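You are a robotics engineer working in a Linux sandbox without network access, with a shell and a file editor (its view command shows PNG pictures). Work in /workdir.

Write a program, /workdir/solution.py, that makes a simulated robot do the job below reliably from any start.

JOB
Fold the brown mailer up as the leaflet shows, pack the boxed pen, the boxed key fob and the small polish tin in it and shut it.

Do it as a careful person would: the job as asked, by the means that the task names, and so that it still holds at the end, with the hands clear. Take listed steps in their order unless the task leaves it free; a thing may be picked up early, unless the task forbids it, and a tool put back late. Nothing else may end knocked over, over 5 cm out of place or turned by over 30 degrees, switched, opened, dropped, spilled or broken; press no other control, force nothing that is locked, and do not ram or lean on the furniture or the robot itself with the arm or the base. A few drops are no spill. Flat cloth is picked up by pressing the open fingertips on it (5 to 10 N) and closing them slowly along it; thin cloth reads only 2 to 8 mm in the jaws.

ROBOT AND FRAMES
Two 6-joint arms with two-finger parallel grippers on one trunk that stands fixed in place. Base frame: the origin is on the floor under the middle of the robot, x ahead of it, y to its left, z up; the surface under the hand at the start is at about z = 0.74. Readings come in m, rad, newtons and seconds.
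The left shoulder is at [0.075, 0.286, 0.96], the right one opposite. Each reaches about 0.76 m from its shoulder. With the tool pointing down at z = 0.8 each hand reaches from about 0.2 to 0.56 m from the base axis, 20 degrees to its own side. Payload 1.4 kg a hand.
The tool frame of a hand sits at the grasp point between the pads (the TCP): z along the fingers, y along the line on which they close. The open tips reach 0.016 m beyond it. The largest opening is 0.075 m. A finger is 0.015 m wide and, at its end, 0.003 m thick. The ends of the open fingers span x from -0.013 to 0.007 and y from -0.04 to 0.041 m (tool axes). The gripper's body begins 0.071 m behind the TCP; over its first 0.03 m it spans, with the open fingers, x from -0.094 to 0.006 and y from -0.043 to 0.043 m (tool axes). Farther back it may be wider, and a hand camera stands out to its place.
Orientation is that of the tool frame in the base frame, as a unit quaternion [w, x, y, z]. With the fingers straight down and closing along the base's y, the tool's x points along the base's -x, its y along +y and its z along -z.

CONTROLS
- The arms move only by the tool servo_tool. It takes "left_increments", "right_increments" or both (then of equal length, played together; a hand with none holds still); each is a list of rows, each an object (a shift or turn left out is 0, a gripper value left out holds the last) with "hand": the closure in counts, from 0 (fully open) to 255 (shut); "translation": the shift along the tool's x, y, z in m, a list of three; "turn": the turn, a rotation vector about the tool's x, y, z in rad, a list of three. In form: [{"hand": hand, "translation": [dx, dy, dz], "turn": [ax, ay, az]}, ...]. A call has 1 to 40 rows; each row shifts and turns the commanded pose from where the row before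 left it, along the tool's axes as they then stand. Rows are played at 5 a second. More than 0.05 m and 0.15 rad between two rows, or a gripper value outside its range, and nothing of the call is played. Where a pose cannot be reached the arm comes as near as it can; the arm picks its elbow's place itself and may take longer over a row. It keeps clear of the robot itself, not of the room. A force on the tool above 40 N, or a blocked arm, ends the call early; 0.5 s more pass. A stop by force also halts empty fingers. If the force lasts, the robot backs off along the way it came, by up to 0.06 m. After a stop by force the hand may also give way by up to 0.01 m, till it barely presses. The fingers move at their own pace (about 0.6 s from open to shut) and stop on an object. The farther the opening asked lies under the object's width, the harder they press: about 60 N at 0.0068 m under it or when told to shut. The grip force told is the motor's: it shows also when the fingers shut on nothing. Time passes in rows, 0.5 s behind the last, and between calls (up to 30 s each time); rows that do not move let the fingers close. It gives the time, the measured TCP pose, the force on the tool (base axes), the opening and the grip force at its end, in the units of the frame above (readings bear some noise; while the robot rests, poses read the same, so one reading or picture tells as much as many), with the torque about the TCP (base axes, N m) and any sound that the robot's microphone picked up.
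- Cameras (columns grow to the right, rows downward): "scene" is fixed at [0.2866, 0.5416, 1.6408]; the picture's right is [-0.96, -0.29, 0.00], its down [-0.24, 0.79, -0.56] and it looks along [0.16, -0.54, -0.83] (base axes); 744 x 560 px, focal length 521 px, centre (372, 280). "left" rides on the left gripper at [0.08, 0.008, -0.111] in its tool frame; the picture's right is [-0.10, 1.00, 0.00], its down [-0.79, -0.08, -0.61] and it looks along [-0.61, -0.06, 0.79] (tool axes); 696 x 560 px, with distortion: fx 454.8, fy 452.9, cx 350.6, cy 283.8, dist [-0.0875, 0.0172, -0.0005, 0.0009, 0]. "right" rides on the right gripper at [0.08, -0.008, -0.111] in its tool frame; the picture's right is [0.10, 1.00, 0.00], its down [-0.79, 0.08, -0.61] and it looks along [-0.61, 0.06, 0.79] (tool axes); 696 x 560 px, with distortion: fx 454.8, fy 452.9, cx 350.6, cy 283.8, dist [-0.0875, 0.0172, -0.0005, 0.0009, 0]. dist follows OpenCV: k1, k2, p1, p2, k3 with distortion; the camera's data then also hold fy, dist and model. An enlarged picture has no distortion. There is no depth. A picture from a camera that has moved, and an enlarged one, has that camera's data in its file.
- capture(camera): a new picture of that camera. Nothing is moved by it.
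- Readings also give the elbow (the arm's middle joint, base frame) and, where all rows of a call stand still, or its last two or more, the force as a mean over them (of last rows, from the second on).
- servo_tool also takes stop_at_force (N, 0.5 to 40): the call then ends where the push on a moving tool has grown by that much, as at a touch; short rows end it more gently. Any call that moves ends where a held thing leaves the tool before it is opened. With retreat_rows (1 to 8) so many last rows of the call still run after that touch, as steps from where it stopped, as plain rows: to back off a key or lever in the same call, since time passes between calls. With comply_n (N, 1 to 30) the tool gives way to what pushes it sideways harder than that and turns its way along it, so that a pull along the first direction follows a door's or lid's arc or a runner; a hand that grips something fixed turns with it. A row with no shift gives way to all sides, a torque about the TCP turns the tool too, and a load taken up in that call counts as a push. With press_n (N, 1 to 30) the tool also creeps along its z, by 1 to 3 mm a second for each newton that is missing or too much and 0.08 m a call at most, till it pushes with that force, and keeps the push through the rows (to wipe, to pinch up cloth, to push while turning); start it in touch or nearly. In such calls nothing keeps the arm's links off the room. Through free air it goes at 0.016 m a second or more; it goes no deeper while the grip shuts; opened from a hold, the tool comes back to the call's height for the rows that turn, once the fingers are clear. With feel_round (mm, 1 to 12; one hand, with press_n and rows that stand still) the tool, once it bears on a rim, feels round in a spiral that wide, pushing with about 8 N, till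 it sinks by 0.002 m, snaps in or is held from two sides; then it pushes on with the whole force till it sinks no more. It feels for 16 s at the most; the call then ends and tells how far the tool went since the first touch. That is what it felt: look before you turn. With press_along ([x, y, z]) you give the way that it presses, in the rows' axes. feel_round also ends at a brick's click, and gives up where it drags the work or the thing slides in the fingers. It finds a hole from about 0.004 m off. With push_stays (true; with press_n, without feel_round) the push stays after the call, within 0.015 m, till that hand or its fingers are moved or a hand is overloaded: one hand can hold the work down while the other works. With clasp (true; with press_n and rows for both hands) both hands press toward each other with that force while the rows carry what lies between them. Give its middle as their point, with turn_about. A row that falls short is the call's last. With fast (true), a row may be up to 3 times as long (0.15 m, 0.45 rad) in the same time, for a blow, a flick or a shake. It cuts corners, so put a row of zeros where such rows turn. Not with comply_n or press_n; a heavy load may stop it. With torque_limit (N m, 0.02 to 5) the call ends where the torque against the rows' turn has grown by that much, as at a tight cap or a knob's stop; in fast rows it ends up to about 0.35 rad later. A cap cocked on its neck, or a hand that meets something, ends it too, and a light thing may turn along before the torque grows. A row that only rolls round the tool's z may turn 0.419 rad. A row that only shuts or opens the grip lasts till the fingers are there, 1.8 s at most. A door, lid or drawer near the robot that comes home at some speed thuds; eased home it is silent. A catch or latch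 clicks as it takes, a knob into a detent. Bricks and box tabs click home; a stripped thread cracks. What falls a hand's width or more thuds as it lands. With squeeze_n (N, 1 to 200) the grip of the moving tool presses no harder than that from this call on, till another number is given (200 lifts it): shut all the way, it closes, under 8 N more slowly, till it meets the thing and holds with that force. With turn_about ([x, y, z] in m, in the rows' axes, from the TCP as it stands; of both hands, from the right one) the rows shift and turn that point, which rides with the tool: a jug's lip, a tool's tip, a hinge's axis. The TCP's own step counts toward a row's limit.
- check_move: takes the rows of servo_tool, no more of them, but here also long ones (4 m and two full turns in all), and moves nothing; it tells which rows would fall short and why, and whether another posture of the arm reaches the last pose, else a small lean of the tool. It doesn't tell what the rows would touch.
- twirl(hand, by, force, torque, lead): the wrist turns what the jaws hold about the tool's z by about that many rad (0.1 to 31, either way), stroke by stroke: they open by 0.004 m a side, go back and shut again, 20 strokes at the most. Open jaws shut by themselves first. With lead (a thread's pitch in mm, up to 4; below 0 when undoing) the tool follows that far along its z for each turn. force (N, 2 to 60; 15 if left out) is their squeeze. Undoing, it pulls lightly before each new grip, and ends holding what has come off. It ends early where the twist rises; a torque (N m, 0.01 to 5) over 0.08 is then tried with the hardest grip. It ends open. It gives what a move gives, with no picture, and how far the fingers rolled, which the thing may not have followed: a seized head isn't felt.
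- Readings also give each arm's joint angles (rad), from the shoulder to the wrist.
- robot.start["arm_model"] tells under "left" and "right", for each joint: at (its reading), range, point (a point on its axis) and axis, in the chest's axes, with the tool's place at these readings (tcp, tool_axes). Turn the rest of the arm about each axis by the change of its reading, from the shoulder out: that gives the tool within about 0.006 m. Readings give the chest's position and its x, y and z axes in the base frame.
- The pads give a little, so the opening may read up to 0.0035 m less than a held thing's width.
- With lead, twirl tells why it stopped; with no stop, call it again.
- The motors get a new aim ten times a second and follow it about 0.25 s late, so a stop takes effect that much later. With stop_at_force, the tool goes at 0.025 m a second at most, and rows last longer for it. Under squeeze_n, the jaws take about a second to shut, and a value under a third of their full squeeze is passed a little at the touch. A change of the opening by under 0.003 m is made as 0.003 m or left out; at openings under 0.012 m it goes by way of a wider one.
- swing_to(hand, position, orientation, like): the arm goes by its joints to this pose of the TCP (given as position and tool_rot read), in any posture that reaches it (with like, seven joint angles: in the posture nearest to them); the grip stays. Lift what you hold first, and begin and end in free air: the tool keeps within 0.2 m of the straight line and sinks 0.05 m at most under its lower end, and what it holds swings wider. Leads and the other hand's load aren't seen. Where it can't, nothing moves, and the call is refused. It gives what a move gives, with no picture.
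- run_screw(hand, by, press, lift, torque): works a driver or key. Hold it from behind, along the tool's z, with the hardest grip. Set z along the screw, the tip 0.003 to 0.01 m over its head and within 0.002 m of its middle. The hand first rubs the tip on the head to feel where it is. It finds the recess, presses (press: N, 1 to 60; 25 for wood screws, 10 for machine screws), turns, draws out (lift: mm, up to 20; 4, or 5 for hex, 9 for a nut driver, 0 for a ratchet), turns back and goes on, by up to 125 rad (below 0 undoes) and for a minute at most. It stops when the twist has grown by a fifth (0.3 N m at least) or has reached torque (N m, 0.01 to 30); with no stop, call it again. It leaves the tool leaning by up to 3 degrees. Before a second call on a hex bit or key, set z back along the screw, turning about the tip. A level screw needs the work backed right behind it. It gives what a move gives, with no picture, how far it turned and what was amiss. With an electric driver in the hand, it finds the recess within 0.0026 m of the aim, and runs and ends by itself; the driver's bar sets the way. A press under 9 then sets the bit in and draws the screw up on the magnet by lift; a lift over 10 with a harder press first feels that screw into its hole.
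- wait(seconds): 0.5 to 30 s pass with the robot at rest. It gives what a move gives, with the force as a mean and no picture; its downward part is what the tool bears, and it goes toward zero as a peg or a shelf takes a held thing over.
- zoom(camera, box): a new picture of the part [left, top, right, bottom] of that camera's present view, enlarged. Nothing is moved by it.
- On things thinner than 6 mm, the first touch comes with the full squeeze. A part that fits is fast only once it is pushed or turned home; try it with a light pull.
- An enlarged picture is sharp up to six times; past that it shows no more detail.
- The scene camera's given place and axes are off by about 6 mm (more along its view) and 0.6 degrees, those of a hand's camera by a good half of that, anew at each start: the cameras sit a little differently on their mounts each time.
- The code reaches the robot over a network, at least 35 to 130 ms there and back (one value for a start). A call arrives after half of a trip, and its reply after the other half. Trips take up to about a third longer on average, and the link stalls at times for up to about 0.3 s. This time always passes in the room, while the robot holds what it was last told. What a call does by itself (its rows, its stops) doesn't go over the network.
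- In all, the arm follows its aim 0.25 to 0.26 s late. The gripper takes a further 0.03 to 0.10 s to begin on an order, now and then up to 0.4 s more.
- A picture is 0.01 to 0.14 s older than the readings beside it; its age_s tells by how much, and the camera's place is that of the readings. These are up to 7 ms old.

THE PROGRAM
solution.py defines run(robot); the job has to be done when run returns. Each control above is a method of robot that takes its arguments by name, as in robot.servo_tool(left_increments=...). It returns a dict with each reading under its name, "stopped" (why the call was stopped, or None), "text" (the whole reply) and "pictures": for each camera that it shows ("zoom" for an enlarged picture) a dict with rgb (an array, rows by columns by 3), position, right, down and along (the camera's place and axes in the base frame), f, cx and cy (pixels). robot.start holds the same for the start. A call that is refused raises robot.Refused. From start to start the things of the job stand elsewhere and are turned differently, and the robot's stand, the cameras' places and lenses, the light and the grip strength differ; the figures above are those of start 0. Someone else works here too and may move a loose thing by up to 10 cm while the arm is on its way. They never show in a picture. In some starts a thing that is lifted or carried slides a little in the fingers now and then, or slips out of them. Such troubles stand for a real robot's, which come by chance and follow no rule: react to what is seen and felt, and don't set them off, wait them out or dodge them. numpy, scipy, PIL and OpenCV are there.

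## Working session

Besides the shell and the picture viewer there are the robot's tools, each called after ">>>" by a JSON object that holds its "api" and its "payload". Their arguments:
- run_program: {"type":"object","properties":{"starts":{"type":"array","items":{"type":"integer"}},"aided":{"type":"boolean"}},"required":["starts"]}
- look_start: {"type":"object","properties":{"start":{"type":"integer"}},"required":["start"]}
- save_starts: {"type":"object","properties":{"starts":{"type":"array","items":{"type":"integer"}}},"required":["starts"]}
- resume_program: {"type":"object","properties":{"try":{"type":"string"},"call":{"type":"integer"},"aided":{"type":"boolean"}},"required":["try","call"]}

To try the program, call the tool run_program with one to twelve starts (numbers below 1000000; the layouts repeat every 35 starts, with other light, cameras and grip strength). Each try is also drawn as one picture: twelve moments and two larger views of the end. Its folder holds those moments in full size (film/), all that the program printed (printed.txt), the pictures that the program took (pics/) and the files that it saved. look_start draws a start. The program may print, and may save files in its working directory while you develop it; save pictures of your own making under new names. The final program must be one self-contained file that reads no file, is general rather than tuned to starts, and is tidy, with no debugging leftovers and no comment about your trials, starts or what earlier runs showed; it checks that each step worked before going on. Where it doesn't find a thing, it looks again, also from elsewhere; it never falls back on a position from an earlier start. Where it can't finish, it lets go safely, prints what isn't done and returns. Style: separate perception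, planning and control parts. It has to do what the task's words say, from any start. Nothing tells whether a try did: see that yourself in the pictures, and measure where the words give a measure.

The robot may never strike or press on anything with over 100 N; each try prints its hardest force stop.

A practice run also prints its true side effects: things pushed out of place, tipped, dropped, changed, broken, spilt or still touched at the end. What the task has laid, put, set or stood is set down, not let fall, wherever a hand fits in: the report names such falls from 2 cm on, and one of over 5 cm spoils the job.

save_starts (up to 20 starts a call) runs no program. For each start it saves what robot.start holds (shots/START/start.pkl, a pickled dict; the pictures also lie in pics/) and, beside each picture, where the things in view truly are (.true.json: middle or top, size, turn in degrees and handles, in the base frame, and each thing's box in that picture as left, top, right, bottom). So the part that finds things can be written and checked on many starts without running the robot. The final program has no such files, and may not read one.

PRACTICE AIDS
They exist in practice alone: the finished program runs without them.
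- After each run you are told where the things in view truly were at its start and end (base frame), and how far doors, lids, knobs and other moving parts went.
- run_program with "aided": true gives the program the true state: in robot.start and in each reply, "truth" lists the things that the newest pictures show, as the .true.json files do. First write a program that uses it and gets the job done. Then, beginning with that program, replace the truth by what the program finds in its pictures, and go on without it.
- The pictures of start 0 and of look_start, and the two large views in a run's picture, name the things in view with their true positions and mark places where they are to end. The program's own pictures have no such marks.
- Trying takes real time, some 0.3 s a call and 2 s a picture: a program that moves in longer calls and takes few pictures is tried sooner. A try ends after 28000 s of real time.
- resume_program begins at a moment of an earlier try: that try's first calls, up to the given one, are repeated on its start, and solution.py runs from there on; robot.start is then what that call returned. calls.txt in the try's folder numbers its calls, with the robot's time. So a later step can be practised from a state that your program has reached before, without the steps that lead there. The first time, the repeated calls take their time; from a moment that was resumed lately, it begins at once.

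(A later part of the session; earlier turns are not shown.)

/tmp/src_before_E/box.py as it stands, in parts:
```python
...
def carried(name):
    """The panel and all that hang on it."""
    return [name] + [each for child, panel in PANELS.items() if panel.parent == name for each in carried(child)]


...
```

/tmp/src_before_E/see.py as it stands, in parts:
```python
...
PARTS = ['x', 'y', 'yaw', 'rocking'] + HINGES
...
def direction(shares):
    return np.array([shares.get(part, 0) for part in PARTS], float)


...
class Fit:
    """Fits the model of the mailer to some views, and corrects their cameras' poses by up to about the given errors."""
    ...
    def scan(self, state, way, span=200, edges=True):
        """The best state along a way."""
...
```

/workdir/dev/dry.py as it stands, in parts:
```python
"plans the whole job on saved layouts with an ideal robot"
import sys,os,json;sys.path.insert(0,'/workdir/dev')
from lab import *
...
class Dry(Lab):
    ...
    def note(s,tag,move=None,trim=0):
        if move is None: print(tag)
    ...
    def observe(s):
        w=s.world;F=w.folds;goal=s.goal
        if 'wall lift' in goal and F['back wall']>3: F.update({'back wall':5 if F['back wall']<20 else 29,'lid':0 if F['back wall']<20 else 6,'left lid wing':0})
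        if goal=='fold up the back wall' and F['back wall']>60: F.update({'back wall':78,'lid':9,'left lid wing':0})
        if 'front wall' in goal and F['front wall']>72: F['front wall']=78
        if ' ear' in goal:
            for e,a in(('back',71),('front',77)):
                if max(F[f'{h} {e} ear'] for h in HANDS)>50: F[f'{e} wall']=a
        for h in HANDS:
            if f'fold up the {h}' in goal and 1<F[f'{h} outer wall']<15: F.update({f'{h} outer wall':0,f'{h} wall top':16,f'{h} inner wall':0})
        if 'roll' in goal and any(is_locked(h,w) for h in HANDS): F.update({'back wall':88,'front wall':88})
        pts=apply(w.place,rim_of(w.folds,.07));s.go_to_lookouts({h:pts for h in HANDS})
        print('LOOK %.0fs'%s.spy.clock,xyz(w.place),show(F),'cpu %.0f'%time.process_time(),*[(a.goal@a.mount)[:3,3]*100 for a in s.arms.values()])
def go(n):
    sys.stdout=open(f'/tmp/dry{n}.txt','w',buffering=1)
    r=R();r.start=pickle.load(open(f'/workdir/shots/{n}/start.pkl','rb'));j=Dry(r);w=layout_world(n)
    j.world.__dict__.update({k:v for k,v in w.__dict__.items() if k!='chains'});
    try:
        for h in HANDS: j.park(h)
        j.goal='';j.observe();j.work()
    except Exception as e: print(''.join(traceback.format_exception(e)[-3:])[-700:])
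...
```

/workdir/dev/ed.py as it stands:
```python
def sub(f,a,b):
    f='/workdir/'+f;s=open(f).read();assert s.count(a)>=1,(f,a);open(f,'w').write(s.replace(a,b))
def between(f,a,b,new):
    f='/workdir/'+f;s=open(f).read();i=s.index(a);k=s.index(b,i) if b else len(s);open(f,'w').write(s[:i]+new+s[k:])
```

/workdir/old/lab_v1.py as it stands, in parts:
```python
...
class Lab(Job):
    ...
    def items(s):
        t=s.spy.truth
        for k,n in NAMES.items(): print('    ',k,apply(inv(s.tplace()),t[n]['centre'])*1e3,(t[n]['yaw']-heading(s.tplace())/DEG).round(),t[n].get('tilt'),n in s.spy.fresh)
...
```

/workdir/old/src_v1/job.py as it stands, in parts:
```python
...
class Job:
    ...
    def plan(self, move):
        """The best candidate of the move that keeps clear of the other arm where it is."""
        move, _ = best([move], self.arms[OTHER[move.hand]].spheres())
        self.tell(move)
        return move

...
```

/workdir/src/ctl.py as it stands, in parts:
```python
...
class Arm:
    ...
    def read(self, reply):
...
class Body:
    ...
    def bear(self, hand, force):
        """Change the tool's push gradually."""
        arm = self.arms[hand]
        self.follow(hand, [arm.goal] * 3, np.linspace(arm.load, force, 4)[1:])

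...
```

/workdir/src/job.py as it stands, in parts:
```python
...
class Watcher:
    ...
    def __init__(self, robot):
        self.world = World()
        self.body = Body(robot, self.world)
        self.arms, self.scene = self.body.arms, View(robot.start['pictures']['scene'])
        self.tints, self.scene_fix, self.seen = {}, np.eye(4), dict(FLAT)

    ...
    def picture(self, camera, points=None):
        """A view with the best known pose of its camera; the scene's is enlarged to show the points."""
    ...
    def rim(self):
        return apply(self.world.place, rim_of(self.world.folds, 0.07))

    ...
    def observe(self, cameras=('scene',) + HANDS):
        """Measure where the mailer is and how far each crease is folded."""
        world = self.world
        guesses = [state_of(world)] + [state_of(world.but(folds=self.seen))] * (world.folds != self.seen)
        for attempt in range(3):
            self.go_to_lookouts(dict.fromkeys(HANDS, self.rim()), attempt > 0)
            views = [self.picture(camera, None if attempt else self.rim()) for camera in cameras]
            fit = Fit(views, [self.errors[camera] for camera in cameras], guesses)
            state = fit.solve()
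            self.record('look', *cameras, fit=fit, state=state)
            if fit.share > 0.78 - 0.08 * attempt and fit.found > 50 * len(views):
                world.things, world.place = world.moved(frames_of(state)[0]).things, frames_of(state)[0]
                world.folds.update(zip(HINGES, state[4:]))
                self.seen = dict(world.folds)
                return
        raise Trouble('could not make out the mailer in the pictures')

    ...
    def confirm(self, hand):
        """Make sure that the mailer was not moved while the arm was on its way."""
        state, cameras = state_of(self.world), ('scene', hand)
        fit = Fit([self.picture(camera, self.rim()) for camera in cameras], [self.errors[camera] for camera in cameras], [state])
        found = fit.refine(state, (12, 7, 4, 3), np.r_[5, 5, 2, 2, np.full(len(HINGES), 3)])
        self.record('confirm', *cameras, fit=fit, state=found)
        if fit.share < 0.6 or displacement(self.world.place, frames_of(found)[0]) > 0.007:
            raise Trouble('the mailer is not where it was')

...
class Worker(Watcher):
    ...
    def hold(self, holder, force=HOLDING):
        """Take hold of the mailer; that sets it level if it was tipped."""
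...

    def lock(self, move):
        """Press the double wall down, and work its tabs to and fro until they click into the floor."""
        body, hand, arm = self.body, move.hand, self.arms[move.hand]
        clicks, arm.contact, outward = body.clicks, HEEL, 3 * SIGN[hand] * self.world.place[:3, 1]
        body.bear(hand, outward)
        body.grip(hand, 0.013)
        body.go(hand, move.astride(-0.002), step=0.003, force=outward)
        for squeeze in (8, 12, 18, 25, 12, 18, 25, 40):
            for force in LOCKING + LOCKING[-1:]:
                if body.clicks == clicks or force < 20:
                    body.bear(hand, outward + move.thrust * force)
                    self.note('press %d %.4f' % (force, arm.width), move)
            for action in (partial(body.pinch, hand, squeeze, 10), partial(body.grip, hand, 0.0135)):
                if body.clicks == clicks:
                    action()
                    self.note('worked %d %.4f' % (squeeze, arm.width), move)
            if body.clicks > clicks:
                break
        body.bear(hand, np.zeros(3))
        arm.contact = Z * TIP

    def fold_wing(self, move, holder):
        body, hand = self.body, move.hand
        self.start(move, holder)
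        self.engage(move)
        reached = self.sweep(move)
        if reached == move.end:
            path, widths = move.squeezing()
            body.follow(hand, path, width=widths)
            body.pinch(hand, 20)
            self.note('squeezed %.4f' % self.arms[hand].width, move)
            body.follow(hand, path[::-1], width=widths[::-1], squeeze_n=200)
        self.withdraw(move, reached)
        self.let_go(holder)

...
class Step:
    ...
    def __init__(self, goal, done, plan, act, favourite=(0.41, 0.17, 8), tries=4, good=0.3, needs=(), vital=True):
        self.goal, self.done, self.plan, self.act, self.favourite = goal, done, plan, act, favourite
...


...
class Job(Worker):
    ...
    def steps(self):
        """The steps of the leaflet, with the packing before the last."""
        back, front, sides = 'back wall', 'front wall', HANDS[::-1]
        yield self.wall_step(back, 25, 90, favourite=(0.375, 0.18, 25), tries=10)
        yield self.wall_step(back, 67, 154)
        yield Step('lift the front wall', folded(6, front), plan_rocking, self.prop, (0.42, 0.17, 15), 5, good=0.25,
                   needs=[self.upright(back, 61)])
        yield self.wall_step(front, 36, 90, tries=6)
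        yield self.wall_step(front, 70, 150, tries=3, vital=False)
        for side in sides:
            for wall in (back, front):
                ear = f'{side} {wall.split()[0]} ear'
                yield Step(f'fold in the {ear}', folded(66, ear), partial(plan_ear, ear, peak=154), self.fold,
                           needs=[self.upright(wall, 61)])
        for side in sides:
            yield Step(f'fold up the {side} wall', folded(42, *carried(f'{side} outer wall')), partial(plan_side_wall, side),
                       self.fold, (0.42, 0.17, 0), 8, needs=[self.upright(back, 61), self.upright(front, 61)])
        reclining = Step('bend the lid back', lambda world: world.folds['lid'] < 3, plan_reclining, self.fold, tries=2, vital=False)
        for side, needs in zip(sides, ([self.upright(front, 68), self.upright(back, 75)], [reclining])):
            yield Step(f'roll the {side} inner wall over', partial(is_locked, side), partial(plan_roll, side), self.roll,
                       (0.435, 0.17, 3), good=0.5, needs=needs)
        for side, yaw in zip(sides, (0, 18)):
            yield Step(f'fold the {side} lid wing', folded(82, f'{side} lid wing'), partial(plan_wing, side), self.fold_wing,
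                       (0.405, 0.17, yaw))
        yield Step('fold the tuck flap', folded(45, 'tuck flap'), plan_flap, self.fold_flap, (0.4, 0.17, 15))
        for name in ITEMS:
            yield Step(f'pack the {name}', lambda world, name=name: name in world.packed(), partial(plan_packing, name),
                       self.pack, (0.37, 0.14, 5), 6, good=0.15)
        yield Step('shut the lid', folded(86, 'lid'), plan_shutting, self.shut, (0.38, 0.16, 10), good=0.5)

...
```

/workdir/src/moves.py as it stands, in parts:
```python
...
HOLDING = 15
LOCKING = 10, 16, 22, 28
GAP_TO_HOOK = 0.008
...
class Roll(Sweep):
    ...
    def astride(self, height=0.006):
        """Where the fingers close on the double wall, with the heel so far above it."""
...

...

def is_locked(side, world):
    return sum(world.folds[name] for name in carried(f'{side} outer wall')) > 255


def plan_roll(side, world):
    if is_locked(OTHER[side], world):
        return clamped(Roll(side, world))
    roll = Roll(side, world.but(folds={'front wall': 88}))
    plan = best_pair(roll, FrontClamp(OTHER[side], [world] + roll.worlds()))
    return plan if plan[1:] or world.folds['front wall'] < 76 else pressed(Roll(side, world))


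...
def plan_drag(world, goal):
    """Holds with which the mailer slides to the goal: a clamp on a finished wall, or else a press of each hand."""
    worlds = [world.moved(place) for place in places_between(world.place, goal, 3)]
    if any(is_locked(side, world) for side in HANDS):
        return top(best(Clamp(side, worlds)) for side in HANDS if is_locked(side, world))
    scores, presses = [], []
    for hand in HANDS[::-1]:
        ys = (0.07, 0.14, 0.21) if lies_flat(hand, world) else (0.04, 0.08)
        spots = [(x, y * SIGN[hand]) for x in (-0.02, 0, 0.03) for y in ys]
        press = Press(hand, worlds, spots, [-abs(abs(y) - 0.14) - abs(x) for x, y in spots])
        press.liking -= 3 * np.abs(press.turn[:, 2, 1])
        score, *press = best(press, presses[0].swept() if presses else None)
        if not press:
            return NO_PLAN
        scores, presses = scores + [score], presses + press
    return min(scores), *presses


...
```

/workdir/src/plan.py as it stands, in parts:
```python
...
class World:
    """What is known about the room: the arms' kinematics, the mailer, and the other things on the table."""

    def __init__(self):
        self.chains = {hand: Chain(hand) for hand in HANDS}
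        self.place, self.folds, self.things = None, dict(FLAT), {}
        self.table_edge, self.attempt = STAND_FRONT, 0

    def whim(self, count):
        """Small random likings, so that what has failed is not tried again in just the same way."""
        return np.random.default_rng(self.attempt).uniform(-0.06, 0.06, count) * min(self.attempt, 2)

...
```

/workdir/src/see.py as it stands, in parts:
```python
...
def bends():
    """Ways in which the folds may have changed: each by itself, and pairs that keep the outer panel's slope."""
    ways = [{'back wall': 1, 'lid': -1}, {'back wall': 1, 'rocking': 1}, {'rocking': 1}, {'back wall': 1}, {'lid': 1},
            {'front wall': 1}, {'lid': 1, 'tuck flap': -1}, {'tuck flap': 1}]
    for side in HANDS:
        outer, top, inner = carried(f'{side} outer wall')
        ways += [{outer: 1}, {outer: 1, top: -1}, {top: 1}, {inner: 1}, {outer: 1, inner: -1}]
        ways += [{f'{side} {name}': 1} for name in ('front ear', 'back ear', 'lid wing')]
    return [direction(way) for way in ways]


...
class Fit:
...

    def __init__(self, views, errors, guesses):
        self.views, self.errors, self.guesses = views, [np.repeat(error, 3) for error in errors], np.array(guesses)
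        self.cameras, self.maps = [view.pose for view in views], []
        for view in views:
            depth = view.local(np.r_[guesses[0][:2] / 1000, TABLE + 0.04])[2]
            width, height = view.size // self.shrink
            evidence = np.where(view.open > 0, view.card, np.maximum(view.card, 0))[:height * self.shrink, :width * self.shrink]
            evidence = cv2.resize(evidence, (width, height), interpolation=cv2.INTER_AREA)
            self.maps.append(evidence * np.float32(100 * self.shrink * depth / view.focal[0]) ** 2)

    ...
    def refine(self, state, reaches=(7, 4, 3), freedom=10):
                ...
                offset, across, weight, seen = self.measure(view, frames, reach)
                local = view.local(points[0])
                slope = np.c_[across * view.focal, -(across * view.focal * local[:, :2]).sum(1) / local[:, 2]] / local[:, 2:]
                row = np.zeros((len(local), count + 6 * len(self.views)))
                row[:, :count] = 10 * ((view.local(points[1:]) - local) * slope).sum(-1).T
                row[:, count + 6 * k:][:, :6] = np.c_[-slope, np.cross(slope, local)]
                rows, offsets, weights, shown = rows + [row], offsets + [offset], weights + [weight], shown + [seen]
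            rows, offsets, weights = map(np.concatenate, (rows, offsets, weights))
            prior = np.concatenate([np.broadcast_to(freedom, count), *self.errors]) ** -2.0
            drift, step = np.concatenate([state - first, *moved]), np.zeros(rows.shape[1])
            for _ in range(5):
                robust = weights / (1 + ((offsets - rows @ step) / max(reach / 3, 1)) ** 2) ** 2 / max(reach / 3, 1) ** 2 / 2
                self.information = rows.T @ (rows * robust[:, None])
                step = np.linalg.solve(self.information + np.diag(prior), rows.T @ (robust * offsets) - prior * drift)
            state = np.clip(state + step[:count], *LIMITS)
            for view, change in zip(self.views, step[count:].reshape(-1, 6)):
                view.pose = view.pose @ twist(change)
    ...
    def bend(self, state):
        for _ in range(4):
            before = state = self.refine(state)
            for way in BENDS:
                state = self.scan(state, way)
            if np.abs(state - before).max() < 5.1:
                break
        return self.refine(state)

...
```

```bash
cd /workdir; cat > /tmp/e3.py <<'EOF'
import sys;sys.path.insert(0,'/workdir/dev')
from ed import *
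sub('src/moves.py','LOCKING = 10, 16, 22, 28','LOCKING = 10, 16, 22, 26')
between('src/job.py',"    def lock(self, move):","    def fold_wing(",'''    def lock(self, move):
        """Press the double wall down and pinch it by turns, until its tabs have found their slots and click."""
        body, hand, arm = self.body, move.hand, self.arms[move.hand]
        clicks, arm.contact, outward = body.clicks, HEEL, 3 * SIGN[hand] * self.world.place[:3, 1]
        ramp = [partial(body.bear, hand, outward + move.thrust * force) for force in LOCKING]
        pinch, loosen = partial(body.pinch, hand, 50), partial(body.grip, hand, 0.013)
        body.go(hand, move.astride(-0.002), step=0.003, force=outward)
        for action in 5 * [ramp[0], loosen, *ramp[1:], *ramp[-1:] * 2, pinch, loosen, ramp[0], pinch, *ramp[1:], loosen]:
            with suppress(Trouble):
                action()
            self.note('%s %.4f' % (action.func.__name__, arm.width), move)
            if body.clicks > clicks:
                self.world.lock(hand)
                break
        body.bear(hand, np.zeros(3))
        arm.contact = Z * TIP

''')
between('src/moves.py',"def is_locked(side, world):","def plan_roll(","")
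import re
for f in('src/moves.py','src/job.py','dev/dry.py'):
    s=open('/workdir/'+f).read()
    s=s.replace("partial(is_locked, side)","lambda world, side=side: side in world.locked")
    s=s.replace("any(is_locked(side, world) for side in HANDS)","world.locked").replace("any(is_locked(h,w) for h in HANDS)","w.locked")
    s=s.replace("for side in HANDS if is_locked(side, world))","for side in world.locked)")
    s=re.sub(r"is_locked\(([^,]*), world\)",r"\1 in world.locked",s)
    open('/workdir/'+f,'w').write(s)
sub('src/plan.py','''    def whim(self''','''    def lock(self, side):
        """Note that a side wall is rolled over its ears and locked."""
        self.locked = tuple(sorted({side, *self.locked}))
        self.folds = {**self.folds, **self.fixed()}

    def fixed(self):
        """The folds that the locked walls hold."""
        folds = {'front ear': 89.6, 'back ear': 89.6, 'outer wall': 89.6, 'wall top': 81.5, 'inner wall': 98}
        return {f'{side} {name}': fold for side in self.locked for name, fold in folds.items()}

    def whim(self''')
sub('src/plan.py','''and the other things on the table."""
''','''and the other things on the table."""
    locked = ()
''')
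sub('src/see.py','''    def __init__(self, views, errors, guesses):
        self.views, self.errors, self.guesses = views, [np.repeat(error, 3) for error in errors], np.array(guesses)
''','''    def __init__(self, views, errors, guesses, fixed=()):
        self.views, self.errors = views, [np.repeat(error, 3) for error in errors]
        self.free = np.array([part not in fixed for part in PARTS])
        self.guesses = np.where(self.free, guesses, direction(dict(fixed)))
''')
sub('src/see.py',"np.broadcast_to(freedom, count), *self.errors]","np.where(self.free, freedom, 1e-3), *self.errors]")
sub('src/see.py','''                state = self.scan(state, way)
''','''                state = state if way[~self.free].any() else self.scan(state, way)
''')
sub('src/job.py',"for camera in cameras], guesses)","for camera in cameras], guesses, world.fixed())")
sub('src/job.py','''        fit = Fit([self.picture(camera, self.rim()) for camera in cameras], [self.errors[camera] for camera in cameras], [state])
''','''        views = [self.picture(camera, self.rim()) for camera in cameras]
        fit = Fit(views, [self.errors[camera] for camera in cameras], [state], self.world.fixed())
''')
sub('src/job.py','''                self.seen = dict(world.folds)
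''','''                for side in HANDS:
                    outer, top, inner = (world.folds[name] for name in carried(f'{side} outer wall'))
                    if outer > 84 and top + inner > 150:
                        world.lock(side)
                self.seen = dict(world.folds)
''')
EOF
python3 /tmp/e3.py; grep -n "locked" src/*.py dev/dry.py | cut -c1-150; for n in 9 0 5 11 2; do echo "== $n"; dev/sum.sh 095_start$n | awk '/roll right/{exit} NR>2' | sed 's/fold up //; s/fold in //; s/ sh0\.[89][0-9]//; s/> [0-9]* /> /; s/ (0\.\([0-9]*\) 0\.\([0-9]*\) \([-0-9]*\)\.[0-9])/ (\1 \2 \3)/; s/ L[0-9] / /; s/ L10 / /; s/ [LR]WT[0-9]*//g' | cut -c1-100 | awk '!/ear/ || /drag|TROUBLE|true/' | tr '\n' ';'; echo; done
```

```text
src/job.py:560:            yield Step(f'roll the {side} inner wall over', lambda world, side=side: side in world.locked, partial(plan_roll, side), sel
src/moves.py:763:    return top(clamped(Recline(hand, world, -14)) for hand in HANDS if OTHER[hand] in world.locked)
src/moves.py:775:    if OTHER[side] in world.locked:
src/moves.py:807:    if world.locked:
src/moves.py:808:        return top(best(Clamp(side, worlds)) for side in world.locked)
src/plan.py:43:    locked = ()
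src/plan.py:51:        """Note that a side wall is rolled over its ears and locked."""
src/plan.py:52:        self.locked = tuple(sorted({side, *self.locked}))
src/plan.py:56:        """The folds that the locked walls hold."""
src/plan.py:58:        return {f'{side} {name}': fold for side in self.locked for name, fold in folds.items()}
src/plan.py:225:        blocked = next((leg for leg in legs if leg not in checked and not is_free(*nodes[list(leg)])), None)
src/plan.py:226:        if blocked is None:
src/plan.py:228:        checked.update(legs[:legs.index(blocked)])
src/plan.py:229:        costs[blocked] = costs[blocked[::-1]] = 0
src/plan.py:230:        costs[blocked[0]] *= 1 + 0.03 * (blocked[0] > 1)
src/plan.py:231:        costs[:, blocked[1]] *= 1 + 0.03 * (blocked[1] > 1)
dev/dry.py:41:        if 'roll' in goal and w.locked: F.update({'back wall':88,'front wall':88})
== 9
 back wall 0.92> 172s d9 (387 121 27) r8 BW9 L-2 ; back wall 0.70> 230s d1 (386 119 27) BW34 ; back wall -inf drag 0.00> 283s d10 (407 169 12) BW31 L-2 ; back wall 0.43> 333s d2 (406 170 12) BW77 LIW5 ; lift front wall 0.35> 408s d34 (422 174 19) FW37 BW63 ; front wall 0.59> 463s d1 (422 175 19) FW78 BW64 LIW3 ; right back ear -inf drag 0.00> 527s d18 (412 172 5) FW78 BW63 LIW2 ; back wall 0.78> 689s d0 (412 172 5) FW63 BW78 re ; left back ear 0.27 drag 0.00> 757s d5 (408 176 8) FW63 BW76 re ; left back ear 0.30 drag 0.00> 832s d9 (418 153 13) FW62 BW75 re ; left front ear 0.29 drag 0.00> 950s d14 (433 145 5) FW63 BW59 LBE80 re ; back wall 0.80> 1045s d1 (433 146 5) FW64 BW78 le re ; right wall 0.92> 1090s d0 (433 146 5) FW64 BW78 le re ; right wall 0.56> 1137s d2 (434 144 5) FW63 BW73 le re ROW45 ; left wall 1.24> 1178s d1 (434 144 5) FW64 BW74 le re ROW45 ; left wall 1.19> 1220s d0 (434 144 5) FW63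 BW73 le re ROW45 RIW10 ; left wall 0.45> 1264s d2 (435 146 5) FW63 BW73 le LOW45 re ROW45 RIW11 ; front wall 0.52> 1313s d1 (435 146 5) FW78 BW73 le LOW43 re ROW43 RIW10 ; back wall 0.56> 1355s d0 (435 146 5) FW78 BW78 le LOW42 re ROW41 RIW10 ;   !! 691 stopped stopped in row 3 (right hand): the arm was blocked; the commanded pose is now the ;  TROUBLE stopped in row 3 (right hand): the arm was blocked; the commanded pose is now the measured;
== 0
 back wall 0.26 drag 0.00> 190s d21 (344 170 -2)  ; back wall 0.76> 250s d9 (344 171 -2) r8 BW11 L-3 RIW4 ; back wall 0.60> 315s d1 (344 171 -2) BW28 RIW5 ; back wall 0.35> 380s d1 (344 171 -2) BW78 L11 RIW5 ; lift front wall -inf drag 0.00> 432s d25 (409 174 9) BW73 RFE2 ; lift front wall 0.33> 503s d15 (417 174 12) BW63-3 ;   !! 258 right hand out of reach, approached as far as the arm can row 2 (row 2: the arm would meet;  TROUBLE right hand out of reach, approached as far as the arm can: row 2 (row 2: the arm would mee; lift front wall 0.43> 576s d30 (432 177 18) FW10 BW60 LIW-4 ; front wall 0.64> 617s d0 (432 177 18) FW44 BW60 LIW-3 ; front wall 0.61> 668s d0 (432 177 18) FW77 BW60 RIW2 ; back wall 0.60> 712s d0 (432 178 18) FW77 BW79 ; right back ear -inf drag 0.00> 759s d14 (418 176 11) FW76 BW77 ; back wall 0.85> 919s d1 (418 177 11) FW62 BW79 L11 re ;   !! 486 stopped stopped in row 3 (left hand): the force on the tool passed its limit at 40 N (the ;  TROUBLE stopped in row 3 (left hand): the force on the tool passed its limit at 40 N (the readings; back wall 0.84> 1099s d0 (418 178 11) FW62 BW79 L11 le re ; right wall 0.77> 1138s d0 (419 178 11) FW62 BW79 L11 le re ; right wall 0.78> 1176s d0 (419 178 11) FW62 BW79 L11 le re | true ; right wall 0.41> 1224s d1 (419 178 11) FW62 BW78 L11 le re ROW45 ; left wall 0.94> 1270s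 d0 (419 178 11) FW62 BW78 L11 le re ROW45 ; left wall 0.95> 1319s d0 (419 177 11) FW62 BW78 L11 le LIW10 re ROW45 ; left wall 0.49> 1369s d1 (419 178 11) FW62 BW77 L11 le LOW43 re ROW45 ; front wall 0.47> 1414s d0 (419 178 11) FW77 BW75 le LOW42 re ROW43 ; back wall 0.59> 1455s d1 (420 178 11) FW77 BW79 L11 le LOW40 re ROW43 ;
== 5
 back wall 0.31> 170s d10 (375 097 12) r9 BW10 ; back wall 0.69> 228s d0 (375 097 12) BW30 L-2 RIW2 ; back wall 0.21 drag 0.00> 298s d13 (404 166 2) BW29 ; back wall 0.37> 358s d2 (404 167 2) BW78 ; lift front wall 0.40> 438s d9 (408 167 4) FW25 BW64 ; front wall 0.56> 485s d0 (408 166 3) FW43 BW63 ; front wall 0.61> 532s d2 (409 167 3) FW78 BW63 RIW2 ; back wall 0.77> 695s d1 (409 167 3) FW61 BW79 re ; front wall 0.79> 789s d0 (410 167 3) FW78 BW56 LBE80 re ; back wall 0.77> 892s d1 (410 168 3) FW61 BW79 le re ; right wall 1.00> 940s d6 (412 170 5) FW61 BW79 le re ; right wall 0.41> 987s d0 (412 170 5) FW61 BW77 le re ROW45 ; left wall 1.12> 1026s d0 (412 170 5) FW61 BW77 le re ROW45 ; front wall 0.66> 1068s d15 (412 159 8) FW78 BW77 le re ROW43 ; left wall 1.18> 1121s d0 (412 159 8) FW78 BW77 le re ROW43 ; left wall 1.25> 1173s d0 (412 159 8) FW78 BW77 le re ROW43 ; left wall 0.46> 1224s d3 (412 157 7) FW77 BW75 le LOW43 re ROW42 ; back wall 0.71> 1264s d0 (412 157 7) FW77 BW79 le LOW39 re ROW41 ;   !! 665 stopped stopped in row 1 (right hand): the held thing left the tool; the commanded pose is;   !! 668 stopped stopped in row 2 (right hand): the held thing left the tool; the commanded pose is;  TROUBLE stopped in row 2 (right hand): the held thing left the tool; the commanded pose is now the;
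== 11
 back wall -inf drag 0.00> 158s d20 (367 240 13) ; back wall 0.84> 213s d9 (368 242 13) r8 BW10 L-2 ; back wall 0.65> 272s d0 (368 242 13) BW35 ; back wall 0.11 drag 0.00> 321s d9 (402 226 10) BW33 ; back wall 0.35> 385s d3 (400 226 10) BW78 RIW-3 ; lift front wall 0.37> 449s d15 (408 225 13) FW49 BW61 RBE-2 ; front wall 0.63> 498s d1 (408 226 13) FW79 BW61 RFE-4 ; right back ear 0.27 drag 0.00> 578s d13 (410 233 4) FW78 BW62 ; back wall 0.71> 736s d1 (410 233 4) FW61 BW78 re ; left back ear 0.21 drag 0.00> 787s d9 (409 224 7) FW62 BW77 re ; back wall 0.73> 994s d0 (414 224 5) FW62 BW78 le re ; right wall 0.50> 1035s d4 (416 225 6) FW62 BW78 L11 le re ; right wall 0.65> 1075s d1 (416 225 6) FW62 BW78 L11 le re ; right wall 0.67> 1115s d0 (416 225 6) FW62 BW78 L11 le re ; right wall 0.65> 1156s d1 (416 226 6) FW62 BW78 L11 le re RIW14 | true ; right wall 0.31> 1203s d0 (416 226 6) FW62 BW75 le re ROW44 ; left wall 1.20> 1254s d1 (416 227 6) FW62 BW75 le re ROW44 ; left wall 1.21> 1305s d0 (417 227 6) FW62 BW75 le re ROW44 ; left wall 0.91> 1354s d1 (417 227 6) FW62 BW72 le LOW32 re ROW44 RIW12 | true ; front wall 0.65> 1398s d1 (417 227 6) FW78 BW72 le LOW32 re ROW42 ; back wall 0.53> 1447s d1 (417 227 6) FW77 BW76 le LOW23 re ROW41 ;
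== 2
 back wall 1.26> 162s d0 (319 164 18)-4 ; back wall 1.27> 212s d3 (319 165 18) r3 BW4-5 ; back wall 0.66> 270s d1 (320 165 18) BW35 RIW4 ; back wall -inf drag 0.00> 320s d25 (392 178 13) BW32 ; back wall 0.07 drag 0.00> 375s d6 (404 177 11) BW32 ; back wall 0.41> 434s d1 (404 177 11) BW78 ; lift front wall 0.32> 500s d15 (411 176 14) BW63 LIW-6 ; lift front wall 0.52> 572s d11 (417 178 16) FW45 BW58 RFE2 ; front wall 0.61> 619s d1 (417 179 16) FW78 BW58 RIW-4 ; back wall 0.72> 666s d0 (417 179 16) FW78 BW78 RFE-3 ; right back ear -inf drag 0.00> 719s d13 (414 177 12) FW77 BW77 RFE-2 ; right back ear 0.20 drag 0.00> 779s d12 (413 177 12) FW77 BW77 RFE-3 ; back wall 0.82> 935s d1 (413 178 12) FW62 BW78 re ;   !! 497 stopped stopped in row 1 (left hand): the arm was blocked (hand on something outside); the;  TROUBLE stopped in row 1 (left hand): the arm was blocked (hand on something outside); the command; back wall 0.79> 1196s d1 (428 176 6) FW61 BW78 le re ; right wall 0.68> 1238s d2 (428 177 6) FW61 BW79 le re ; right wall 0.71> 1275s d4 (429 178 7) FW61 BW78 le re | true ; right wall 0.95> 1322s d1 (430 177 7) FW61 BW74 le re ROW31 ; left wall 1.20> 1374s d1 (430 178 7) FW61 BW74 le re ROW31 ; left wall 1.23> 1425s d0 (430 178 7) FW61 BW74 le re ROW31 ; left wall 0.70> 1480s d1 (431 178 7) FW61 BW74 le LOW44 re ROW30 ; front wall 0.59> 1521s d0 (431 179 7) FW78 BW74 le LOW42 re ROW30 ; back wall 0.54> 1567s d0 (431 178 7) FW78 BW79 le LOW40 re ROW22 ;   !! 837 stopped stopped in row 3 (right hand): the held thing left the tool; the commanded pose is;  TROUBLE stopped in row 3 (right hand): the held thing left the tool; the commanded pose is now the;
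```

```bash
cd /workdir; ls; wc -l src/*.py dev/*.py; cat snap.sh; cat dev/lab.py; ps aux | grep python | head
```

```text
dev
last.sh
old
pics
runs
shots
snap
snap.sh
solution.py
src
start0
    80 src/box.py
   230 src/ctl.py
   228 src/geo.py
   616 src/job.py
   850 src/moves.py
   294 src/plan.py
   459 src/see.py
    54 dev/dry.py
     4 dev/ed.py
    48 dev/ev.py
    18 dev/ev2.py
    50 dev/exp1.py
    20 dev/exp2.py
    36 dev/feas.py
    66 dev/kin.py
   114 dev/lab.py
    30 dev/layouts.py
    27 dev/lk.py
    61 dev/model.py
     9 dev/mont.py
    10 dev/top.py
     8 dev/tr.py
   121 dev/vis.py
  3433 total
#!/bin/bash
# usage: snap.sh 'body of run'
d=/workdir/snap/$(date +%d%H%M%S); mkdir -p $d; cp -r /workdir/src /workdir/dev $d/
printf "import sys; sys.path.insert(0,'$d/dev')\nfrom lab import *\n@quiet\ndef run(robot):\n%s\n" "$1" > /workdir/solution.py; python3 -c "import sys;sys.path.insert(0,'/workdir');import solution" && echo ok $d
import os;os.environ['OMP_NUM_THREADS']=os.environ['OPENBLAS_NUM_THREADS']='1'
import sys,pickle,traceback,functools,time
HERE=os.path.dirname(os.path.dirname(os.path.abspath(__file__)));sys.path.insert(0,HERE+'/src');sys.path.insert(0,HERE+'/dev')
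from job import *
cv2.setNumThreads(1)
np.set_printoptions(precision=1,suppress=True,linewidth=220)
SHORT={n:''.join(w[0] for w in n.split()).upper()+('g' if 'wing' in n else '') for n in PANELS}
NAMES={'pen':'boxed pen','fob':'boxed key fob','tin':'small polish tin'}
JOBS=[];MID={n:np.r_[(p.outline.max(0)+p.outline.min(0))/2,CARD/2] for n,p in PANELS.items()}
def show(folds): return ' '.join('%s%.0f'%(SHORT[n],a) for n,a in folds.items() if abs(a)>1.5)
def xyz(P): return '(%.3f %.3f %.1f)'%(*P[:2,3],heading(P)/DEG)
class Spy:
    "counts calls and keeps the truth and the last pictures"
    def __init__(s,robot,n=0,truth=None):
        s.robot=robot;s.n=n;s.truth=truth or {};s.start=robot.start;s.Refused=robot.Refused;s.fresh=set();s.pics={};s.note(robot.start)
    def note(s,r):
        s.clock=r.get('clock',s.__dict__.get('clock',0))
        for t in r.get('truth') or []:
            o=s.truth.get(t['name'])
            if o and 'tilt' in t and 'centre' in t and t['name'].split()[0] in('brown','boxed','small','order'):
                d=(np.array(t['centre'])-o['centre'])*1e3;a=t['yaw']-o['yaw']
                if np.abs(d).max()>3.5 or abs(a)>2.5: print('   moved',s.n,t['name'].split()[-1],d,'yaw%+.0f tilt%.0f'%(a,t['tilt']))
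        for t in r.get('truth') or []: k=t['name'].replace('brown mailer ','');s.truth[k]=t;s.fresh.add(k)
    def __getattr__(s,name):
        def f(**kw):
            if name not in('capture','zoom'): s.fresh=set()
            s.n+=1;r=getattr(s.robot,name)(**kw);s.note(r);s.last=r
            if name in('capture','zoom'): s.pics[kw['camera']]=r['pictures']['zoom' if name=='zoom' else kw['camera']]
            if name=='servo_tool' and s.__dict__.get('film'):
                os.makedirs('mine',exist_ok=True);z=s.robot.zoom(camera='scene',box=s.film);s.n+=1;cv2.imwrite('mine/%04d.jpg'%s.n,z['pictures']['zoom']['rgb'][...,::-1])
            big={h:int(np.linalg.norm(r[h+'_force'])) for h in HANDS if h+'_force' in r and np.linalg.norm(r[h+'_force'])>30}
            if big: print('   FORCE',s.n,big)
            if r.get('heard'): print('   SOUND',s.n,r.get('heard'))
            for k,v in r.items():
                if v and ('out of reach' in k or k=='stopped'): print('   !!',s.n,k,str(v)[:200])
            return r
        return f
def packed_pic(p):
    q=dict(p);q['rgb']=cv2.imencode('.jpg',np.ascontiguousarray(p['rgb'][...,::-1]),[cv2.IMWRITE_JPEG_QUALITY,98,cv2.IMWRITE_JPEG_SAMPLING_FACTOR,cv2.IMWRITE_JPEG_SAMPLING_FACTOR_444])[1];return q
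def unpacked_pic(p):
    q=dict(p);q['rgb']=np.ascontiguousarray(cv2.imdecode(p['rgb'],1)[...,::-1]);return q
class Lab(Job):
    D=np.eye(4);k=0;looks=0
    @property
    def spy(s): return s.body.robot
    def __init__(s,robot):
        super().__init__(robot);s.body.robot=Spy(robot);JOBS.append(s)
    def note(s,tag,move=None,trim=0):
        e=''
        if move is not None:
            a=s.arms[move.hand];e=s.world.place[:3,:3].T@(a.error()+trim)*1e3
            e='%s F%s k%.1f'%(e,s.world.place[:3,:3].T@a.felt(),getattr(move,'stiffer',0));t=s.spy.truth
            e+=' '+show({n:t[n]['now'] for n in PANELS if n in s.spy.fresh and (n in carried(getattr(move,'name',0) if getattr(move,'name',0) in PANELS else 'lid') or n in('front wall','back wall'))})
        print(' ',tag,s.spy.n,'%.0fs'%s.spy.clock,e)
    def record(s,tag,*cams,fit=None,state=None):
        r=dict(tag=tag,n=s.spy.n,pics={c:packed_pic(s.spy.pics[c]) for c in cams},prior=(s.world.place,dict(s.world.folds),{k:v.frame for k,v in s.world.things.items()}),tints=dict(s.tints),seen=s.seen,state=state,
               arms={h:dict(joints=a.joints,tool=a.tool,mount=a.mount,width=a.width,spheres=arm_spheres(a.chain,a.joints,a.width)) for h,a in s.arms.items()},D=s.D,scene_fix=s.scene_fix,truth={k:s.spy.truth[k] for k in s.spy.fresh})
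        os.makedirs('looks',exist_ok=True);pickle.dump(r,open('looks/%04d_%s.pkl'%(s.spy.n,tag),'wb'))
        if fit:
            F=dict(zip(HINGES,state[4:]));P=frames_of(state)[0];t=r['truth'];e=show({n:t[n]['now']+.01 for n in HINGES if n in t and abs(t[n]['now']-F[n])>4})
            print('LOOK' if tag=='look' else '  confirm',s.spy.n,'%.0fs'%s.spy.clock,'sh%.2f n%d d%.0f'%(fit.share,fit.found,1e3*displacement(P,s.world.place)),*([xyz(P),'r%.0f'%state[3],show(F),'| true',e,'| real %.0f cpu %.0f'%(time.time()-T0,time.process_time())] if tag=='look' else []))
    def find_items(s):
        super().find_items();s.save('%04d'%s.spy.n,False);print('ITEMS',*['%s %s'%(k,xyz(v.frame)) for k,v in s.world.things.items() if k!='leaflet'],s.world.packed())
    def observe(s,*a):
        super().observe(*a);s.save('%04d'%s.spy.n,False)
    def film(s,pad=.03):
        s.spy.film=[int(e) for e in s.scene.box_round(apply(inv(s.scene_fix),np.r_[s.rim()+pad,s.rim()-pad]))]
    def work(s,last=99):
        for k,step in enumerate(s.steps()):
            if k>last: return
            if k>=s.k: s.k=k;s.achieve(step)
        for h in HANDS: s.park(h)
        print('DONE')
    def save(s,name,say=True):
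        spy=s.spy;s.body.robot=None;os.makedirs('ck',exist_ok=True);d={k:v for k,v in s.__dict__.items() if k!='scene'}
        d['scene']=View.__new__(View);d['scene'].__dict__.update({k:getattr(s.scene,k) for k in('pose','focal','centre','size')})
        pickle.dump((d,spy.n,spy.truth),open(f'ck/{name}.pkl','wb'));s.body.robot=spy
        if say: print('CK',name,spy.n)
    def tell(s,goal,score,*moves):
        print('PLAN',goal,'%.2f'%score)
        for m in moves:
            if not hasattr(m,'turn') or not hasattr(m,'spot'): print('   ',type(m).__name__,m.hand,{k:np.round(getattr(m,k),3).tolist() for k in m.varied if np.size(getattr(m,k))<4});continue
            R=m.turn if isinstance(m,Clamp) else s.world.place[:3,:3].T@m.turn
            print('   ',type(m).__name__,m.hand,'%.0f'%getattr(m,'end',0),'z',R[:,2]*10,'x',R[:,0]*10,'spot',m.spot*1e3,'f%.2f'%np.linalg.norm(getattr(m,'follow',0)))
T0=time.time()
def restore(robot,path,cls=Lab):
    d,n,truth=pickle.load(open('/workdir/runs/'+path,'rb'));j=cls.__new__(cls);j.__dict__.update(d);j.body.robot=Spy(robot,n,truth);JOBS.append(j);return j
def quiet(f):
    @functools.wraps(f)
    def g(robot):
        global T0
        out=sys.stdout;sys.stdout=open('log.txt','w',buffering=1);T0=time.time();print(os.getcwd(),time.ctime())
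        try: f(robot)
        except Exception as e:
            print(''.join(traceback.format_exception(e)[-4:])[-900:]);out.write('EXC '+repr(e)[:200]+'\n')
            for j in JOBS[-1:]: j.save('fail')
        finally: print('real %.0f cpu %.0f'%(time.time()-T0,time.process_time()));sys.stdout=out
    return g
def load(path):
    d,n,truth=pickle.load(open('/workdir/runs/'+path,'rb'));j=Lab.__new__(Lab);j.__dict__.update(d);j.truth=truth;return j
def why(move,n=3,others=None):
    "the limiting item of the best candidates"
    h=move.hand;st=move.stations();ch=st[0].world.chains[h];sol=[ch.solve(s.tools) for s in st];mg=np.min([m for q,m in sol],0)
    me=rate(h,st,others);print('cands',len(mg),'reachable',(mg>.05).sum(),'ok',(me>GOOD_ENOUGH).sum())
    for k in np.argsort(-np.where(mg>.05,2+me,mg))[:n]:
        items=[]
        for i,s in enumerate(st):
            sp=s.spheres(h,k);touch,reach=s.contact+((),.02)[len(s.contact):]
            D={name:sl.distance(sp)-RADII for name,sl in s.world.slabs().items()};D['table']=sp[:,2]-TABLE-RADII;D['stand']=STAND.distance(sp)-RADII+(DEPTHS<-.5)
            for name,d in D.items():
                if name in touch: d=np.where(DEPTHS>TIP-reach,d+1,d)
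                items.append((d.min(),i,name,DEPTHS[d.argmin()]))
        R=st[-1].world.place[:3,:3].T@st[0].tools[k][:3,:3];w=min(items)
        print('  merit %.2f margin %.2f z'%(me[k],mg[k]),R[:,2]*10,'x',R[:,0]*10,'%.4f st%d %s depth %.3f'%w)
agent    20520  0.0  0.0   4320  2648 ?        S    05:02   0:00 grep python
```

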